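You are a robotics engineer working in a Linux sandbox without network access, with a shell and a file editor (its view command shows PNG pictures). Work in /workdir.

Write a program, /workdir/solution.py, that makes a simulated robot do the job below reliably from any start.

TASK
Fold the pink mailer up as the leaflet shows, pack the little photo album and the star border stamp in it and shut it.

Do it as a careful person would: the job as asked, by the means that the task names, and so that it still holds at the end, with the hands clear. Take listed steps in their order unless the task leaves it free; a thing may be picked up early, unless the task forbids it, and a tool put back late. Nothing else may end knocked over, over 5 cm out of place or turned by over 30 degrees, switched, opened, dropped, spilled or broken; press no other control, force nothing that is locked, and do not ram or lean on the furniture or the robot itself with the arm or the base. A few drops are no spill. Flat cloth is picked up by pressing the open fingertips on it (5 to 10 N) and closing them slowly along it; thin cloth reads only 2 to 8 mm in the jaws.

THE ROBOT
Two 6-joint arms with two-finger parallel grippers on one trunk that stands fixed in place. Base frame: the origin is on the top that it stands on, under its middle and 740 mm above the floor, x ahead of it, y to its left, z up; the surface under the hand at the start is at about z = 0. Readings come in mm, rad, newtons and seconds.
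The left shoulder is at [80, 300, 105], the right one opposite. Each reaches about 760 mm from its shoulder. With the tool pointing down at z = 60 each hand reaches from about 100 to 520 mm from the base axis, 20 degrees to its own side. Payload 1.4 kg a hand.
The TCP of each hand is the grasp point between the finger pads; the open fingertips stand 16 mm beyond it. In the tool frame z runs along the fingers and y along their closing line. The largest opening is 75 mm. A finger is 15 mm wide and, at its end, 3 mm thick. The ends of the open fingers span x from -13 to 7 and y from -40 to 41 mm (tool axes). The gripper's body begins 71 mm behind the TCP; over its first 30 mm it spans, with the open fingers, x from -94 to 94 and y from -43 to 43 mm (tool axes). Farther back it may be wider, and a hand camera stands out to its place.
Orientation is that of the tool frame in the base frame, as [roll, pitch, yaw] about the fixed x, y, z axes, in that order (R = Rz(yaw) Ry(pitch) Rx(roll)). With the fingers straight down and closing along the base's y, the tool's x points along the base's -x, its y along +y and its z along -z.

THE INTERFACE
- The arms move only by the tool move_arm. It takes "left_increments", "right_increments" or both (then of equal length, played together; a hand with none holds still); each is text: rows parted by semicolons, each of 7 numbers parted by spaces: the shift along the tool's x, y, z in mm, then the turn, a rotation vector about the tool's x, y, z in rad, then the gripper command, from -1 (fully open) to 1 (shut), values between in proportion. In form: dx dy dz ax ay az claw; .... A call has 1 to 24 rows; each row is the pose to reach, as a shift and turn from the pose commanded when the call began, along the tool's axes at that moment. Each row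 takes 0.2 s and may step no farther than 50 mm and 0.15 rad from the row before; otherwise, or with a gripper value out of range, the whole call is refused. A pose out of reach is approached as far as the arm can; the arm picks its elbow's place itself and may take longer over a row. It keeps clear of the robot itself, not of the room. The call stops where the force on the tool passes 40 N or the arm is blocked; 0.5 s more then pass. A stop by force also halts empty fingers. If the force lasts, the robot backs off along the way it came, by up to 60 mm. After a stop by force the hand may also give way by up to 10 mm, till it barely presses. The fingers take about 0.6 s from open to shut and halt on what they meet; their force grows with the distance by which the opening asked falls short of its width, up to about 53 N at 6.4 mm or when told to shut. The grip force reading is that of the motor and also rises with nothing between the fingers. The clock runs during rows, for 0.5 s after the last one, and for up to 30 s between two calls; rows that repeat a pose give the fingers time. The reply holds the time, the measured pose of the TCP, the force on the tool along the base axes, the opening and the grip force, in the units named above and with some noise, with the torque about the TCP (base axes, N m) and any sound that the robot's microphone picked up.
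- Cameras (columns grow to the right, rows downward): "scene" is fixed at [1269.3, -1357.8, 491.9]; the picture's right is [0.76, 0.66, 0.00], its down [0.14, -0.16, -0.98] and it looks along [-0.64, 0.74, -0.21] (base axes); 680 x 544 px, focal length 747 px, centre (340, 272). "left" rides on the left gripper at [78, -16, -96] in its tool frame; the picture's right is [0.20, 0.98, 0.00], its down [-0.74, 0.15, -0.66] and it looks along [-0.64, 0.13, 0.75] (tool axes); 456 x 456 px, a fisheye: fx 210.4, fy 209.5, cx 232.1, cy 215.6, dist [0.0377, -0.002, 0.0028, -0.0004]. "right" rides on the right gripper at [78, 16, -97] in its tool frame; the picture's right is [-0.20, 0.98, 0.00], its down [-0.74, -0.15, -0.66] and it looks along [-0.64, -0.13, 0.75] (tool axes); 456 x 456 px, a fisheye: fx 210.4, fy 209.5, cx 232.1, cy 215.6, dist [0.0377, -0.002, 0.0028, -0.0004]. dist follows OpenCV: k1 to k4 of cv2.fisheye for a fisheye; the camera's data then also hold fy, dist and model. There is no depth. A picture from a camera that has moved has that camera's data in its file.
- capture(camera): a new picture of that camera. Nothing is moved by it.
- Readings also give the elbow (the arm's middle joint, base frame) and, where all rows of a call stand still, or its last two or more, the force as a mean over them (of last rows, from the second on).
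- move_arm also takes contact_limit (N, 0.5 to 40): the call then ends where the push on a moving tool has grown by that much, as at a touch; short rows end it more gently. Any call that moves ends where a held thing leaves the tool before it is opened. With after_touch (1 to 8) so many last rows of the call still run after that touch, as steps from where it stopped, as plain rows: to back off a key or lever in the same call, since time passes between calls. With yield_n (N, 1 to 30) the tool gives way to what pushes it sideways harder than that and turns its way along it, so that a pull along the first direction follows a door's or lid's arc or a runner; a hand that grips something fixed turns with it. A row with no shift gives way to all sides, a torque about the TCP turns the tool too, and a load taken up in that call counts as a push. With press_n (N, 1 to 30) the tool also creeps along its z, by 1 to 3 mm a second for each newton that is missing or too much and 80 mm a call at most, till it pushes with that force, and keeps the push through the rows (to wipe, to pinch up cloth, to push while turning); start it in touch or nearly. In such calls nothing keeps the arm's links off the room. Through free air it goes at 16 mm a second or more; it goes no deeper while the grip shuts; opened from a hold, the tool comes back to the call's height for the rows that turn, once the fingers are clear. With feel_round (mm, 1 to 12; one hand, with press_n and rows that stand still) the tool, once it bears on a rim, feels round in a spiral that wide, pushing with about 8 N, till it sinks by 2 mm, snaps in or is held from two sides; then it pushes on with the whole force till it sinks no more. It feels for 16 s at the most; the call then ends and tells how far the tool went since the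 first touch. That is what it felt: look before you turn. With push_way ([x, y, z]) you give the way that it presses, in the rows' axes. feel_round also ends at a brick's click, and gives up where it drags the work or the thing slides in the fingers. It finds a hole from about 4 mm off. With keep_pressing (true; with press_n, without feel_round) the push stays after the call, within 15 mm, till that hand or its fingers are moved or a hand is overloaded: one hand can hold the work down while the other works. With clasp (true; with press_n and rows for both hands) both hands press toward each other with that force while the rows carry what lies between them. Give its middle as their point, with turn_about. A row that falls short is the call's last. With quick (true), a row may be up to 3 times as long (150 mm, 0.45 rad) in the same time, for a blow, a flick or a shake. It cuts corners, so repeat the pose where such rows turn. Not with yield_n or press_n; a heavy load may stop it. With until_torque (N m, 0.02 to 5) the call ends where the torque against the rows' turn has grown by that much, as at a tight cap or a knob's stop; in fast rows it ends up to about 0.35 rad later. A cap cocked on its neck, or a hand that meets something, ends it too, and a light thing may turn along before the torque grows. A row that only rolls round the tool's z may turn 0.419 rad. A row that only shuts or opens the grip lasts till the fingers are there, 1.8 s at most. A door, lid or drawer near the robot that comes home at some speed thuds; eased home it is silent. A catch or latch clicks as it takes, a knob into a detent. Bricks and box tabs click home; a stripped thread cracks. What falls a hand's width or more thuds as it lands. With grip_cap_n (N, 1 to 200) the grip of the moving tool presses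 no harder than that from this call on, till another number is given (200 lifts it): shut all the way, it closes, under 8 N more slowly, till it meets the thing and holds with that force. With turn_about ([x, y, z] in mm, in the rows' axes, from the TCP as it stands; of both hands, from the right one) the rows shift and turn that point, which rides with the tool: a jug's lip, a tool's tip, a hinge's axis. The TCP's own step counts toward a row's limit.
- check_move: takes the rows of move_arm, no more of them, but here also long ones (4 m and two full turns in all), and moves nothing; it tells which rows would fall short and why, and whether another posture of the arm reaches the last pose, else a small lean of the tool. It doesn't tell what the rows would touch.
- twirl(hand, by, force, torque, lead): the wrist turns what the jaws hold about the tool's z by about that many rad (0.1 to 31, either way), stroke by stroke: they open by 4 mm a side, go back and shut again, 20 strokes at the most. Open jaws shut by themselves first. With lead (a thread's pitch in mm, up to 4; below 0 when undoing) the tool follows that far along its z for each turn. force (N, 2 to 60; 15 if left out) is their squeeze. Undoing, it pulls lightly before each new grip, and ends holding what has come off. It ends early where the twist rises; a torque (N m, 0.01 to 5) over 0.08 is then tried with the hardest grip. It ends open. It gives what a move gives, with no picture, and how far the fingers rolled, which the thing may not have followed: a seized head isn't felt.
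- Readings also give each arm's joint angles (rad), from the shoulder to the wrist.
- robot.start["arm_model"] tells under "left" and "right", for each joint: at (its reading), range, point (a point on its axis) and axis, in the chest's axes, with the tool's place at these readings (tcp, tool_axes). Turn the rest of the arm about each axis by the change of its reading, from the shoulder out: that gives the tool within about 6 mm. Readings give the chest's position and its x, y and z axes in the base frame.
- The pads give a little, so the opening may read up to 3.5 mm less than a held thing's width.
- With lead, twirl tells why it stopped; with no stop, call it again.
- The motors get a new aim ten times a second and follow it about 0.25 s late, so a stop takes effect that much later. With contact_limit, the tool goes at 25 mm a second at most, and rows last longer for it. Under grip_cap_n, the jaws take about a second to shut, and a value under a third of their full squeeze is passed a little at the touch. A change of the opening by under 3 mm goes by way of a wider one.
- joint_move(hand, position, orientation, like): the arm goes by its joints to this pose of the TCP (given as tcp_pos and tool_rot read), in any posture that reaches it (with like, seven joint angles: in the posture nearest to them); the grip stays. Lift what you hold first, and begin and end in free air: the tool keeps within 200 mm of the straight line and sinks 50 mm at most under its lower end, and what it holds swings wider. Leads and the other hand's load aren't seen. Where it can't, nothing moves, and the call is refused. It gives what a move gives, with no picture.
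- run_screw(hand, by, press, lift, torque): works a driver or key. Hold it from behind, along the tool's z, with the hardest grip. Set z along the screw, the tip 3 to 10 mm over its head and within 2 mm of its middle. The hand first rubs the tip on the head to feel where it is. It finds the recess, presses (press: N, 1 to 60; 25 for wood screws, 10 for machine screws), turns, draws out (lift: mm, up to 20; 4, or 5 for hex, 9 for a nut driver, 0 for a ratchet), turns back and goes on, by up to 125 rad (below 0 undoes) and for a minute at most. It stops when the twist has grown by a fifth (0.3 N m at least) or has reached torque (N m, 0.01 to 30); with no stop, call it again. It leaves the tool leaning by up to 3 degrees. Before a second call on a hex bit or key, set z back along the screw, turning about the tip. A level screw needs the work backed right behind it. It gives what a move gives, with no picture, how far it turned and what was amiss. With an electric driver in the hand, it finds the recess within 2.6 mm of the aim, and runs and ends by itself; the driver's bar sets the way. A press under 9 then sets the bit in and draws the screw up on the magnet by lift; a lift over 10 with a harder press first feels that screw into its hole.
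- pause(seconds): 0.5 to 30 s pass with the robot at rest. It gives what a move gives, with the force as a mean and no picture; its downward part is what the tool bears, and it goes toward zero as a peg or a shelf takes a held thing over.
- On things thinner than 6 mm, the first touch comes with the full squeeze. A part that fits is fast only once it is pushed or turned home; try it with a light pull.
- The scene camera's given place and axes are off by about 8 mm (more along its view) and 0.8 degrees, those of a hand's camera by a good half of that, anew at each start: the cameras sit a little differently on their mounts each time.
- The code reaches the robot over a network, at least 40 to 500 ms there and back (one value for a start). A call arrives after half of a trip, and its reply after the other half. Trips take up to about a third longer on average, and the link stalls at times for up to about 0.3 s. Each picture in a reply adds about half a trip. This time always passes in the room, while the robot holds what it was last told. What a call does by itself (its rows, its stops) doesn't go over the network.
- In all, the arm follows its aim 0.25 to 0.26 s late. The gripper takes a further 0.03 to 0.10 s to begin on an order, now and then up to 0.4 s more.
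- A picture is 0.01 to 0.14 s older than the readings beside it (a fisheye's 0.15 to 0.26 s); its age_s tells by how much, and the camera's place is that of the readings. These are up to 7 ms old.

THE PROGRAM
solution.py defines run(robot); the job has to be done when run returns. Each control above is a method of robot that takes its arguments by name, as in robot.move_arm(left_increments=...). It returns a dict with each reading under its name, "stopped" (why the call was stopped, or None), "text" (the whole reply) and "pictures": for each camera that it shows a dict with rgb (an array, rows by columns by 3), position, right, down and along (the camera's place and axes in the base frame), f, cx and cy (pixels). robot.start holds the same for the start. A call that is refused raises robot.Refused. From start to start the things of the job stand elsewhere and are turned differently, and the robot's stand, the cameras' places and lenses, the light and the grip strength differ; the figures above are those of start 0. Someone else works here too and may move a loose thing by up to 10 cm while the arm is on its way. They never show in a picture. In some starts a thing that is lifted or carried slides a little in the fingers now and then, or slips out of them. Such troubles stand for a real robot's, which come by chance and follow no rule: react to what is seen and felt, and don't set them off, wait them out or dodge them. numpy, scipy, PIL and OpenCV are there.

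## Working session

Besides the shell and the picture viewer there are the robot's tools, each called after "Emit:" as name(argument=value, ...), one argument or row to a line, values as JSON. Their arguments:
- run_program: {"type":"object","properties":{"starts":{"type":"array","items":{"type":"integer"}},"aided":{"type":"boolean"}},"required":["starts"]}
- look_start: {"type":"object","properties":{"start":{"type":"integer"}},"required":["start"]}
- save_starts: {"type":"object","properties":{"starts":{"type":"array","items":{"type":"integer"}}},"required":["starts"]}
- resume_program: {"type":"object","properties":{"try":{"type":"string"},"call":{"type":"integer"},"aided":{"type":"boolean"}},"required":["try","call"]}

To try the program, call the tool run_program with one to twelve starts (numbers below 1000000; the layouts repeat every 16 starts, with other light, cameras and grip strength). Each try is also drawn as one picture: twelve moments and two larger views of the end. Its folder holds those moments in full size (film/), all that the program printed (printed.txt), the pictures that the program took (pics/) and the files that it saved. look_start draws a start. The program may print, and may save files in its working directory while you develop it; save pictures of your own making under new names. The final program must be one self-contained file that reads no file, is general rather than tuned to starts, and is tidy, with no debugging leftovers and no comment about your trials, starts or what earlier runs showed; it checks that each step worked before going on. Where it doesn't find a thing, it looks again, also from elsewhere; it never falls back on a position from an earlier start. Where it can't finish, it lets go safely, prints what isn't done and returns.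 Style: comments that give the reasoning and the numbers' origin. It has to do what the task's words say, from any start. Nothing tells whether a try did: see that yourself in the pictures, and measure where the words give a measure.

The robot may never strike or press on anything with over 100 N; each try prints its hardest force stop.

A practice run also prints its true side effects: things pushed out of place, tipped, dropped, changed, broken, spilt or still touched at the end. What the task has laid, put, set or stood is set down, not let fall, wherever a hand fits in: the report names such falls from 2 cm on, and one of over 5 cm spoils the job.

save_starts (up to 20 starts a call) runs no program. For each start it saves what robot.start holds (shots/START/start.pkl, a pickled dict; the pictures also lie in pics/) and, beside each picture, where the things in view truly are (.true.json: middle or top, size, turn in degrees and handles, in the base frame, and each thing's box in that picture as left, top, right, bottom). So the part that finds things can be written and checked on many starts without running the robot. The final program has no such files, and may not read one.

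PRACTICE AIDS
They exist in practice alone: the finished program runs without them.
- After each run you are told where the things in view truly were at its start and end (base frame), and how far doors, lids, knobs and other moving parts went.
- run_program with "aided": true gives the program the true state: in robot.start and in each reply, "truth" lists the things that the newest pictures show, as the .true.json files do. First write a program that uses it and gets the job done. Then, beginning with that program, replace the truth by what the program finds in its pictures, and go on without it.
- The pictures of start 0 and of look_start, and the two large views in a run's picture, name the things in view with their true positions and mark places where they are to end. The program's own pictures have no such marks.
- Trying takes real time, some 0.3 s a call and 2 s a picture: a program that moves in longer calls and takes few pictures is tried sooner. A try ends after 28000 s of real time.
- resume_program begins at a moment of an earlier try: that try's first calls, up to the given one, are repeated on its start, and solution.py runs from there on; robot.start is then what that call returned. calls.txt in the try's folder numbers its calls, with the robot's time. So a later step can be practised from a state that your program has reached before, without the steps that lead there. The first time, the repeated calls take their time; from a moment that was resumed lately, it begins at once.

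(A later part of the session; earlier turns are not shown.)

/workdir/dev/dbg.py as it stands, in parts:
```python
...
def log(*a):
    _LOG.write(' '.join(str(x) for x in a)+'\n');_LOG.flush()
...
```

Emit:
run_program(
  starts=[0,5,10,14],
  aided=true,
)

```text
start 0: the program ran to its end; ended at 121 s after 48 calls; force stops 0; side effects: none; picture: runs/045_start0/film.png
truly, at the start (base frame, mm): pink mailer middle [248.0, -33.0, 2.0], turned 71.0 degrees; little photo album middle [157.0, -425.0, 10.0], turned -87.0 degrees; pink mailer inside top [244.0, -32.0, 3.0], turned 71.0 degrees; star border stamp middle [177.0, 250.0, 11.0], turned 84.0 degrees; pink mailer right inner wall middle [310.0, 146.0, 2.0], turned to 0.0 degrees (shut 90.0, open 0.0); pink mailer right wall top middle [298.0, 113.0, 2.0], turned to 0.0 degrees (shut 90.0, open 0.0); pink mailer right outer wall middle [287.0, 80.0, 2.0], turned to -0.0 degrees (shut 90.0, open 0.0); pink mailer right front ear middle [366.0, 42.0, 2.0], turned to -0.0 degrees (shut 90.0, open 0.0); pink mailer right back ear middle [202.0, 99.0, 2.0], turned to 0.0 degrees (shut 90.0, open 0.0); pink mailer right lid wing middle [115.0, 119.0, 2.0], turned to 0.0 degrees (shut 90.0, open 0.0); pink mailer left inner wall middle [186.0, -212.0, 2.0], turned to 0.0 degrees (shut 90.0, open 0.0); folded cream baby top middle [-149.0, -787.0, 34.0], turned 91.0 degrees; folded blue baby top middle [-154.0, -788.0, 14.0], turned 89.0 degrees; pink mailer front wall middle [331.0, -62.0, 2.0], turned to 0.0 degrees (shut 90.0, open 0.0); cream keepsake tray middle [-152.0, -790.0, 13.0], turned 90.0 degrees; pink mailer left wall top middle [197.0, -179.0, 2.0], turned to 0.0 degrees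 (shut 90.0, open 0.0)
truly, at the end (base frame, mm): pink mailer middle [248.0, -33.0, 2.0], turned 71.0 degrees; little photo album middle [157.0, -425.0, 10.0], turned -87.0 degrees; pink mailer inside top [244.0, -32.0, 3.0], turned 71.0 degrees; star border stamp middle [177.0, 250.0, 11.0], turned 84.0 degrees; pink mailer right inner wall middle [310.0, 146.0, 2.0], turned to 0.0 degrees (shut 90.0, open 0.0); pink mailer left front ear middle [294.0, -165.0, 2.0], turned to -0.0 degrees (shut 90.0, open 0.0); pink mailer right wall top middle [298.0, 113.0, 2.0], turned to 0.0 degrees (shut 90.0, open 0.0); pink mailer left wall top middle [197.0, -179.0, 2.0], turned to 0.0 degrees (shut 90.0, open 0.0); pink mailer left inner wall middle [186.0, -212.0, 2.0], turned to 0.0 degrees (shut 90.0, open 0.0); pink mailer right outer wall middle [287.0, 80.0, 2.0], turned to -0.0 degrees (shut 90.0, open 0.0); pink mailer left outer wall middle [208.0, -147.0, 2.0], turned to -0.0 degrees (shut 90.0, open 0.0); pink mailer right back ear middle [202.0, 99.0, 2.0], turned to 0.0 degrees (shut 90.0, open 0.0); pink mailer front wall middle [331.0, -62.0, 2.0], turned to 0.0 degrees (shut 90.0, open 0.0); pink mailer right front ear middle [366.0, 42.0, 2.0], turned to -0.0 degrees (shut 90.0, open 0.0); pink mailer right lid wing middle [115.0, 119.0, 2.0], turned to 0.0 degrees (shut 90.0, open 0.0); pink mailer left back ear middle [130.0, -109.0, 2.0], turned to 0.0 degrees (shut 90.0, open 0.0)
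truly, parts that move: pink mailer right inner wall turns from 90 (shut) to 0 (open) degrees: 0 at the start, 0 to 0 on the way, 0 at the end; pink mailer right wall top turns from 90 (shut) to 0 (open) degrees: 0 at the start, 0 to 0 on the way, 0 at the end; pink mailer right outer wall turns from 90 (shut) to 0 (open) degrees: -0 at the start, -0 to -0 on the way, -0 at the end; pink mailer right front ear turns from 90 (shut) to 0 (open) degrees: -0 at the start, -0 to -0 on the way, -0 at the end; pink mailer right back ear turns from 90 (shut) to 0 (open) degrees: 0 at the start, 0 to 0 on the way, 0 at the end; pink mailer right lid wing turns from 90 (shut) to 0 (open) degrees: 0 at the start, 0 to 0 on the way, 0 at the end; pink mailer left inner wall turns from 90 (shut) to 0 (open) degrees: 0 at the start, 0 to 0 on the way, 0 at the end; pink mailer front wall turns from 90 (shut) to 0 (open) degrees: 0 at the start, 0 to 0 on the way, 0 at the end

start 5: the program ran to its end; ended at 178 s after 136 calls; force stops 0; side effects: none; picture: runs/045_start5/film.png
truly, at the start (base frame, mm): pink mailer middle [170.0, 29.0, 2.0], turned 101.0 degrees; little photo album middle [253.0, -409.0, 10.0], turned 131.0 degrees; pink mailer inside top [167.0, 28.0, 3.0], turned 101.0 degrees; star border stamp middle [274.0, 353.0, 11.0], turned -29.0 degrees; pink mailer right front ear middle [235.0, 153.0, 2.0], turned to -0.0 degrees (shut 90.0, open 0.0); pink mailer right inner wall middle [135.0, 215.0, 2.0], turned to 0.0 degrees (shut 90.0, open 0.0); pink mailer right wall top middle [141.0, 181.0, 2.0], turned to 0.0 degrees (shut 90.0, open 0.0); pink mailer front wall middle [257.0, 45.0, 2.0], turned to 0.0 degrees (shut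 90.0, open 0.0); pink mailer right outer wall middle [148.0, 147.0, 2.0], turned to -0.0 degrees (shut 90.0, open 0.0); pink mailer left inner wall middle [206.0, -157.0, 2.0], turned to 0.0 degrees (shut 90.0, open 0.0); pink mailer left wall top middle [200.0, -123.0, 2.0], turned to 0.0 degrees (shut 90.0, open 0.0); pink mailer right back ear middle [65.0, 121.0, 2.0], turned to 0.0 degrees (shut 90.0, open 0.0); pink mailer left front ear middle [276.0, -63.0, 2.0], turned to -0.0 degrees (shut 90.0, open 0.0); pink mailer left outer wall middle [193.0, -89.0, 2.0], turned to -0.0 degrees (shut 90.0, open 0.0); pink mailer left back ear middle [106.0, -95.0, 2.0], turned to 0.0 degrees (shut 90.0, open 0.0); pink mailer back wall middle [84.0, 12.0, 2.0], turned to -0.0 degrees (shut 90.0, open 0.0)
truly, at the end (base frame, mm): pink mailer middle [298.0, -7.0, 2.0], turned 94.0 degrees; little photo album middle [253.0, -409.0, 10.0], turned 131.0 degrees; pink mailer inside top [294.0, -7.0, 3.0], turned 94.0 degrees; star border stamp middle [303.0, 360.0, 11.0], turned -2.0 degrees; pink mailer front wall middle [385.0, -2.0, 2.0], turned to 0.1 degrees (shut 90.0, open 0.0); pink mailer back wall middle [210.0, -13.0, 2.0], turned to -0.0 degrees (shut 90.0, open 0.0); pink mailer left outer wall middle [305.0, -127.0, 2.0], turned to 0.0 degrees (shut 90.0, open 0.0); pink mailer right outer wall middle [290.0, 113.0, 2.0], turned to 0.0 degrees (shut 90.0, open 0.0); pink mailer left front ear middle [391.0, -112.0, 2.0], turned to 0.1 degrees (shut 90.0, open 0.0); pink mailer right front ear middle [377.0, 108.0, 2.0], turned to 0.2 degrees (shut 90.0, open 0.0); pink mailer left back ear middle [218.0, -122.0, 2.0], turned to 0.0 degrees (shut 90.0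, open 0.0); pink mailer right back ear middle [204.0, 97.0, 2.0], turned to 0.0 degrees (shut 90.0, open 0.0); pink mailer left inner wall middle [309.0, -196.0, 2.0], turned to 0.0 degrees (shut 90.0, open 0.0); pink mailer left wall top middle [307.0, -162.0, 2.0], turned to 0.0 degrees (shut 90.0, open 0.0); pink mailer right wall top middle [288.0, 147.0, 2.0], turned to 0.0 degrees (shut 90.0, open 0.0); pink mailer lid middle [123.0, -18.0, 2.0], turned to -0.0 degrees (shut 90.0, open 0.0)
truly, parts that move: pink mailer right front ear turns from 90 (shut) to 0 (open) degrees: -0 at the start, -0 to 0.2 on the way, 0.2 at the end; pink mailer right inner wall turns from 90 (shut) to 0 (open) degrees: 0 at the start, 0 to 0 on the way, 0 at the end; pink mailer right wall top turns from 90 (shut) to 0 (open) degrees: 0 at the start, 0 to 0 on the way, 0 at the end; pink mailer front wall turns from 90 (shut) to 0 (open) degrees: 0 at the start, 0 to 0.1 on the way, 0.1 at the end; pink mailer right outer wall turns from 90 (shut) to 0 (open) degrees: -0 at the start, -0 to -0 on the way, 0 at the end; pink mailer left inner wall turns from 90 (shut) to 0 (open) degrees: 0 at the start, 0 to 0 on the way, 0 at the end; pink mailer left wall top turns from 90 (shut) to 0 (open) degrees: 0 at the start, 0 to 0 on the way, 0 at the end; pink mailer right back ear turns from 90 (shut) to 0 (open) degrees: 0 at the start, 0 to 0 on the way, 0 at the end

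start 10: the program ran to its end; ended at 16 s after 12 calls; force stops 0; side effects: none; picture: runs/045_start10/film.png
truly, at the start (base frame, mm): pink mailer middle [304.0, -202.0, 2.0], turned 99.0 degrees; little photo album middle [218.0, -629.0, 10.0], turned -162.0 degrees; pink mailer inside top [300.0, -203.0, 3.0], turned 99.0 degrees; star border stamp middle [324.0, 240.0, 11.0], turned 154.0 degrees; pink mailer left front ear middle [406.0, -298.0, 2.0], turned to -0.0 degrees (shut 90.0, open 0.0); pink mailer left outer wall middle [322.0, -321.0, 2.0], turned to -0.0 degrees (shut 90.0, open 0.0); pink mailer left wall top middle [327.0, -355.0, 2.0], turned to 0.0 degrees (shut 90.0, open 0.0); pink mailer front wall middle [390.0, -189.0, 2.0], turned to 0.0 degrees (shut 90.0, open 0.0); pink mailer left inner wall middle [332.0, -389.0, 2.0], turned to 0.0 degrees (shut 90.0, open 0.0); pink mailer left back ear middle [234.0, -324.0, 2.0], turned to 0.0 degrees (shut 90.0, open 0.0); pink mailer back wall middle [217.0, -215.0, 2.0], turned to -0.0 degrees (shut 90.0, open 0.0); pink mailer right front ear middle [373.0, -80.0, 2.0], turned to -0.0 degrees (shut 90.0, open 0.0); pink mailer right outer wall middle [286.0, -83.0, 2.0], turned to -0.0 degrees (shut 90.0, open 0.0); pink mailer left lid wing middle [146.0, -327.0, 2.0], turned to 0.0 degrees (shut 90.0, open 0.0); pink mailer right back ear middle [202.0, -106.0, 2.0], turned to 0.0 degrees (shut 90.0, open 0.0); pink mailer right wall top middle [281.0, -49.0, 2.0], turned to 0.0 degrees (shut 90.0, open 0.0)
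truly, at the end (base frame, mm): pink mailer middle [304.0, -202.0, 2.0], turned 99.0 degrees; little photo album middle [218.0, -629.0, 10.0], turned -162.0 degrees; pink mailer inside top [300.0, -203.0, 3.0], turned 99.0 degrees; star border stamp middle [324.0, 240.0, 11.0], turned 154.0 degrees; pink mailer right front ear middle [373.0, -80.0, 2.0], turned to -0.0 degrees (shut 90.0, open 0.0); pink mailer right wall top middle [281.0, -49.0, 2.0], turned to 0.0 degrees (shut 90.0, open 0.0); pink mailer right outer wall middle [286.0, -83.0, 2.0], turned to -0.0 degrees (shut 90.0, open 0.0); pink mailer right inner wall middle [276.0, -15.0, 2.0], turned to 0.0 degrees (shut 90.0, open 0.0); pink mailer front wall middle [390.0, -189.0, 2.0], turned to 0.0 degrees (shut 90.0, open 0.0); pink mailer right back ear middle [202.0, -106.0, 2.0], turned to 0.0 degrees (shut 90.0, open 0.0); pink mailer back wall middle [217.0, -215.0, 2.0], turned to -0.0 degrees (shut 90.0, open 0.0); pink mailer left outer wall middle [322.0, -321.0, 2.0], turned to -0.0 degrees (shut 90.0, open 0.0); pink mailer left back ear middle [234.0, -324.0, 2.0], turned to 0.0 degrees (shut 90.0, open 0.0); pink mailer left wall top middle [327.0, -355.0, 2.0], turned to 0.0 degrees (shut 90.0, open 0.0); pink mailer left front ear middle [406.0, -298.0, 2.0], turned to -0.0 degrees (shut 90.0, open 0.0); pink mailer left inner wall middle [332.0, -389.0, 2.0], turned to 0.0 degrees (shut 90.0, open 0.0)
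truly, parts that move: pink mailer left front ear turns from 90 (shut) to 0 (open) degrees: -0 at the start, -0 to -0 on the way, -0 at the end; pink mailer left outer wall turns from 90 (shut) to 0 (open) degrees: -0 at the start, -0 to -0 on the way, -0 at the end; pink mailer left wall top turns from 90 (shut) to 0 (open) degrees: 0 at the start, 0 to 0 on the way, 0 at the end; pink mailer front wall turns from 90 (shut) to 0 (open) degrees: 0 at the start, 0 to 0 on the way, 0 at the end; pink mailer left inner wall turns from 90 (shut) to 0 (open) degrees: 0 at the start, 0 to 0 on the way, 0 at the end; pink mailer left back ear turns from 90 (shut) to 0 (open) degrees: 0 at the start, 0 to 0 on the way, 0 at the end; pink mailer back wall turns from 90 (shut) to 0 (open) degrees: -0 at the start, -0 to -0 on the way, -0 at the end; pink mailer right front ear turns from 90 (shut) to 0 (open) degrees: -0 at the start, -0 to -0 on the way, -0 at the end

start 14: the program ran to its end; ended at 179 s after 151 calls; force stops 0; side effects: none; picture: runs/045_start14/film.png
truly, at the start (base frame, mm): pink mailer middle [237.0, 231.0, 2.0], turned 73.0 degrees; little photo album middle [293.0, -120.0, 10.0], turned 34.0 degrees; pink mailer inside top [233.0, 232.0, 3.0], turned 73.0 degrees; star border stamp middle [158.0, 500.0, 11.0], turned 0.0 degrees; pink mailer right front ear middle [353.0, 310.0, 2.0], turned to -0.0 degrees (shut 90.0, open 0.0); pink mailer front wall middle [321.0, 204.0, 2.0], turned to 0.0 degrees (shut 90.0, open 0.0); pink mailer right outer wall middle [273.0, 345.0, 2.0], turned to -0.0 degrees (shut 90.0, open 0.0); pink mailer right wall top middle [283.0, 378.0, 2.0], turned to 0.0 degrees (shut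 90.0, open 0.0); pink mailer right inner wall middle [294.0, 411.0, 2.0], turned to 0.0 degrees (shut 90.0, open 0.0); pink mailer right back ear middle [187.0, 361.0, 2.0], turned to 0.0 degrees (shut 90.0, open 0.0); pink mailer left front ear middle [287.0, 100.0, 2.0], turned to -0.0 degrees (shut 90.0, open 0.0); pink mailer back wall middle [153.0, 257.0, 2.0], turned to -0.0 degrees (shut 90.0, open 0.0); pink mailer left outer wall middle [201.0, 116.0, 2.0], turned to -0.0 degrees (shut 90.0, open 0.0); pink mailer left wall top middle [191.0, 83.0, 2.0], turned to 0.0 degrees (shut 90.0, open 0.0); pink mailer right lid wing middle [100.0, 379.0, 2.0], turned to 0.0 degrees (shut 90.0, open 0.0); pink mailer left back ear middle [121.0, 152.0, 2.0], turned to 0.0 degrees (shut 90.0, open 0.0)
truly, at the end (base frame, mm): pink mailer middle [280.0, 62.0, 2.0], turned 73.0 degrees; little photo album middle [282.0, -313.0, 10.0], turned 0.0 degrees; pink mailer inside top [276.0, 63.0, 3.0], turned 73.0 degrees; star border stamp middle [158.0, 500.0, 11.0], turned 0.0 degrees; pink mailer front wall middle [363.0, 36.0, 2.0], turned to 0.1 degrees (shut 90.0, open 0.0); pink mailer back wall middle [195.0, 88.0, 2.0], turned to 0.0 degrees (shut 90.0, open 0.0); pink mailer left outer wall middle [244.0, -53.0, 2.0], turned to 0.0 degrees (shut 90.0, open 0.0); pink mailer right outer wall middle [315.0, 176.0, 2.0], turned to 0.0 degrees (shut 90.0, open 0.0); pink mailer left front ear middle [330.0, -69.0, 2.0], turned to 0.0 degrees (shut 90.0, open 0.0); pink mailer right front ear middle [395.0, 141.0, 2.0], turned to 0.0 degrees (shut 90.0, open 0.0); pink mailer left back ear middle [164.0, -18.0, 2.0], turned to 0.1 degrees (shut 90.0, open 0.0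); pink mailer right back ear middle [229.0, 192.0, 2.0], turned to 0.0 degrees (shut 90.0, open 0.0); pink mailer left wall top middle [234.0, -86.0, 2.0], turned to 0.0 degrees (shut 90.0, open 0.0); pink mailer right wall top middle [325.0, 210.0, 2.0], turned to -0.0 degrees (shut 90.0, open 0.0); pink mailer left inner wall middle [224.0, -119.0, 2.0], turned to 0.0 degrees (shut 90.0, open 0.0); pink mailer lid middle [113.0, 113.0, 2.0], turned to -0.0 degrees (shut 90.0, open 0.0)
truly, parts that move: pink mailer right front ear turns from 90 (shut) to 0 (open) degrees: -0 at the start, -0 to -0 on the way, 0 at the end; pink mailer front wall turns from 90 (shut) to 0 (open) degrees: 0 at the start, 0 to 0.1 on the way, 0.1 at the end; pink mailer right outer wall turns from 90 (shut) to 0 (open) degrees: -0 at the start, -0 to -0 on the way, 0 at the end; pink mailer right wall top turns from 90 (shut) to 0 (open) degrees: 0 at the start, 0 to 0 on the way, -0 at the end; pink mailer right inner wall turns from 90 (shut) to 0 (open) degrees: 0 at the start, 0 to 0 on the way, 0 at the end; pink mailer right back ear turns from 90 (shut) to 0 (open) degrees: 0 at the start, 0 to 0 on the way, 0 at the end; pink mailer left front ear turns from 90 (shut) to 0 (open) degrees: -0 at the start, -0 to -0 on the way, 0 at the end; pink mailer back wall turns from 90 (shut) to 0 (open) degrees: -0 at the start, -0 to -0 on the way, 0 at the end
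```

```bash
cd /workdir && cat > dev/l.sh <<'E'
#!/bin/bash
# usage: dev/l.sh [width] [grep pattern]
cd /workdir; n=$(ls runs | tail -1 | cut -c1-3); for d in runs/${n}_*; do echo "#### $d"; grep -E "${2:-.}" $d/log.txt | sed 's/  */ /g; s/\[ /[/g' | cut -c1-${1:-170}; grep -v "^$" $d/printed.txt | tail -3 | cut -c1-200; done
E
dev/l.sh
```

```text
#### runs/045_start0
== 0 survey call 0 t=0
search [260. -35. -21.] 0.58 true [248. -33. -19.]
cal [247.7 -32.3 -19. ] true [248. -33. -19.] n 10 miss [1 2 2 2 3 1 3 2 1 4] cam [1.3 -0.3 -2.8] [3.5 5.9 -2.6]
== 1 make_room album call 30 t=67
[32] album 0.64 [159. -427. 271.] true (157.0, -425.0, 10.0, -87.0, 0)
== 2 make_room stamp call 33 t=78
[35] stamp 0.44 [382. 297. 269.] true (177.0, 250.0, 11.0, 84.0, 0)
[38] stamp 0.42 [385. -511. 92.] true (177.0, 250.0, 11.0, 84.0, 0)
[41] stamp 0.43 [383. 261. 270.] true (177.0, 250.0, 11.0, 84.0, 0)
[44] stamp 0.42 [383. -435. 272.] true (177.0, 250.0, 11.0, 84.0, 0)
FAIL Failed("the stamp isn't to be seen") [('make_room', 974), ('find', 905)]
[48] end [248. -33. -19.] 
#### runs/045_start10
== 0 survey call 0 t=0
search [315. -200. 9.] 0.63 true [304. -202. 9.]
 [9] left hand out of reach, approached as far as the arm can: row 4 (row 4: the arm would meet the other arm; short by 7.0 mm and 0.017 rad)
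FAIL Failed('the left arm was stopped: out of reach') [('survey', 865), ('measure_arms', 841), ('travel', 281)]
[12] end [304. -202. 9.] 
#### runs/045_start14
== 0 survey call 0 t=0
search [230. 235. -21.] 0.47 true [237. 231. -17.]
cal [241.7 230.1 -17.8] true [237. 231. -17.] n 9 miss [2 3 1 1 1 4 4 2 1] cam [2.5 -2.2 -3.8] [-6.1 -4. 12.1]
== 1 make_room album call 30 t=49
[32] album 0.81 [337. -100. 33.] true (341.0, -95.0, 10.0, 33.0, 0)
[35] album 0.76 [339. -99. 33.] true (341.0, -95.0, 10.0, 33.0, 0)
[38] album 0.77 [339. -99. 33.] true (341.0, -95.0, 10.0, 33.0, 0)
 [47] felt -3.9 r [187.2 290.6 -5.2] err [-0.8 0.6 3.9] F [1.3 -1.3 10.9] gap 74.4
 [57] felt 5.8 r [191. 513.6 3.7] err [0.3 1.2 2.7] F [1.1 -1.4 14.8] gap 51.5
== 2 make_room stamp call 60 t=84
[62] stamp 0.59 [163. 502. -1.] true (158.0, 500.0, 11.0, 0.0, 0)
== 3 settle call 63 t=94
[65] fit l [242.6 231.3 -17.8] s 0.66 n 322 | d [0.9 1.2 -0.1] 
 [71] felt 5.3 l [-1.5 -0.6 3.6] err [-1.5 -0.6 2.6] F [2.3 -1.8 14.4] gap 74.4
 [72] slid l [94.3 -150.6 2.5] err [-11.7 13.8 2.6] F [-2.9 2.8 5.1] gap 74.7
[73] slid [266. 110. -19.] 
[77] fit l [273.7 36.6 -1.9] s -0.53 n 330 | d [3. -70.5 17.9] 
[79] fit l [299.1 83.9 -8.6] s -0.61 n 338 | d [28.4 -23.2 11.2] 
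[81] fit l [271.7 37.3 -3.5] s -0.65 n 323 | d [0.9 -69.9 16.3] 
[83] fit l [270.3 106.5 -19.6] s 0.93 n 211 | d [-0.4 -0.6 0.2] 
 [90] felt 4.3 l [-1.6 -1. 2.3] err [-1.6 -1. 4.3] F [2.7 -3.2 15.7] gap 74.7
 [91] slid l [28.8 -38.3 2.4] err [-14.9 13.8 3.5] F [-2.6 3.6 8.1] gap 74.9
[92] slid [277. 69. -19.] 
[96] fit l [295.8 59.7 -7.1] s -0.44 n 312 | d [14. -7.4 12.7] 
[98] fit l [278.2 66.2 -17.8] s 0.42 n 351 | d [-3.6 -0.9 2. ] 
 [105] felt 4.3 l [-0.5 -1.9 2.7] err [-0.5 -1.9 4.7] F [2.3 -3.6 12.7] gap 74.9
 [106] slid l [6.9 -6.1 2.2] err [-6.7 4.1 2.9] F [-4.2 0.6 4.5] gap 75.0
[107] slid [280. 65. -17.] 
[111] fit l [284.5 62.8 -17.4] s 0.77 n 279 | d [-0.3 -1.3 0.3] 
 [118] felt 3.2 l [-1.5 -0.8 2.2] err [-1.5 -0.7 4.2] F [0.2 0.1 8.8] gap 75.2
 [119] slid l [-2.7 0.9 2.3] err [-6.1 9.3 4.1] F [-2.3 2.2 3. ] gap 75.2
[120] slid [280. 64. -17.] 
[124] fit l [284.1 61.2 -17.4] s 0.79 n 276 | d [-0.6 -1.9 0.4] 
 [131] felt 3.5 l [-1. -2. 2.4] err [-1. -2. 4.4] F [0.6 -0.8 10.1] gap 74.7
 [132] slid l [-2.5 2.3 2.1] err [-5.2 8.5 3.5] F [-2.4 2. 4.6] gap 75.2
[133] slid [280. 63. -17.] 
[137] fit l [284.1 60.1 -17.2] s 0.78 n 278 | d [-0.6 -2. 0.5] 
 [144] felt 3.6 l [0.5 -2.7 2.2] err [0.5 -2.7 4.2] F [2.4 -3.6 12.7] gap 74.8
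 [145] slid l [-2.6 4.6 2. ] err [-4.6 9.5 3.3] F [-3.1 3.4 3.5] gap 74.9
[146] slid [279. 62. -17.] 
FAIL Failed("the blank doesn't slide") [('settle', 889), ('slide_blank', 885)]
[151] end [280. 62. -17.] 
#### runs/045_start5
== 0 survey call 0 t=0
search [205. -5. 15.] 0.40 true [170. 29. 11.]
cal [153.2 32.6 11.9] true [170. 29. 11.] n 9 miss [1 2 4 3 3 2 2 6 1] cam [2.2 2.1 5.3] [-4.9 2.3 5.6]
== 1 make_room album call 30 t=54
[32] album 0.78 [244. -408. 132.] true (253.0, -409.0, 10.0, 131.0, 0)
== 2 make_room stamp call 33 t=63
[35] stamp 0.89 [251. 361. 152.] true (274.0, 353.0, 11.0, -29.0, 0)
[38] stamp 0.79 [248. 363. 151.] true (274.0, 353.0, 11.0, -29.0, 0)
[41] stamp 0.78 [247. 364. 151.] true (274.0, 353.0, 11.0, -29.0, 0)
 [48] felt 0.9 l [152.8 309.9 -0.2] err [-1.1 -0.3 2.8] F [-1.5 -1.6 8.8] gap 75.2
 [57] felt 7.2 l [180.4 304.5 5.9] err [-0.1 -0.7 2. ] F [-0. 0.3 7.8] gap 39.2
== 3 settle call 60 t=98
[62] fit l [154.9 33.7 12.1] s 0.63 n 314 | d [1.7 1.2 0.2] 
 [68] felt 7.0 l [-0.2 0.2 5.3] err [-0.2 0. 4.3] F [-3.3 -2.6 12.8] gap 74.6
 [69] slid l [121.4 -67.7 4.6] err [-5.9 9.7 3.5] F [-3.2 2.8 5.4] gap 74.6
[70] slid [263. 3. 7.] 
[74] fit l [247.8 5.4 7.3] s 0.63 n 279 | d [0.6 -1.1 -0.6] 
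 [80] felt 6.1 l [-1.5 -0.5 5.2] err [-1.4 -0.7 4.2] F [-1.7 -1.5 7.7] gap 74.8
 [81] slid l [37.1 -15.5 4.5] err [-8.2 9.3 4.1] F [-3.7 2.7 4.9] gap 74.8
[82] slid [287. -3. 4.] 
[86] fit l [272.1 2.4 5.5] s 0.68 n 303 | d [1. 1.9 0.6] 
 [93] felt 5.8 l [-0.6 0.2 4. ] err [-0.5 0.1 6. ] F [-2.2 -4.2 14.8] gap 74.8
 [94] slid l [9.1 -2.2 4.7] err [-7. 11.9 4.7] F [-4.6 4.2 7.6] gap 74.8
[95] slid [295. -6. 4.] 
[99] fit l [280.7 -0.6 4.9] s 0.68 n 315 | d [0.5 1.9 -0. ] 
 [105] felt 5.9 l [0.3 -0.1 4.6] err [0.4 -0.2 3.6] F [-0.8 -3.3 9.3] gap 74.4
 [106] slid l [1.4 1.4 4.8] err [-3.4 8.8 4.8] F [-4.8 3.2 6.2] gap 74.4
[107] slid [297. -7. 4.] 
[111] fit l [280.8 -1.3 4.6] s 0.70 n 305 | d [0.7 2.2 -0.3] 
 [117] felt 5.9 l [-0.1 -0.3 5. ] err [0. -0.5 4. ] F [-0.5 -1.4 6.5] gap 75.1
 [118] slid l [1.3 1.2 5.1] err [-3.4 7.5 5.1] F [-3.1 1.6 6.7] gap 74.7
[119] slid [297. -7. 4.] 
[123] fit l [281.4 -1.1 4.7] s 0.69 n 308 | d [1.2 2.3 -0.2] 
 [129] felt 5.7 l [-0.6 -0.2 4.8] err [-0.5 -0.4 3.8] F [-0.4 0.1 6.2] gap 74.7
 [130] slid l [0.6 1.7 4.9] err [-3.3 8.1 5. ] F [-2.3 2.8 6. ] gap 74.6
[131] slid [297. -7. 4.] 
FAIL Failed("the blank doesn't slide") [('settle', 889), ('slide_blank', 885)]
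[136] end [298. -7. 4.] 
```

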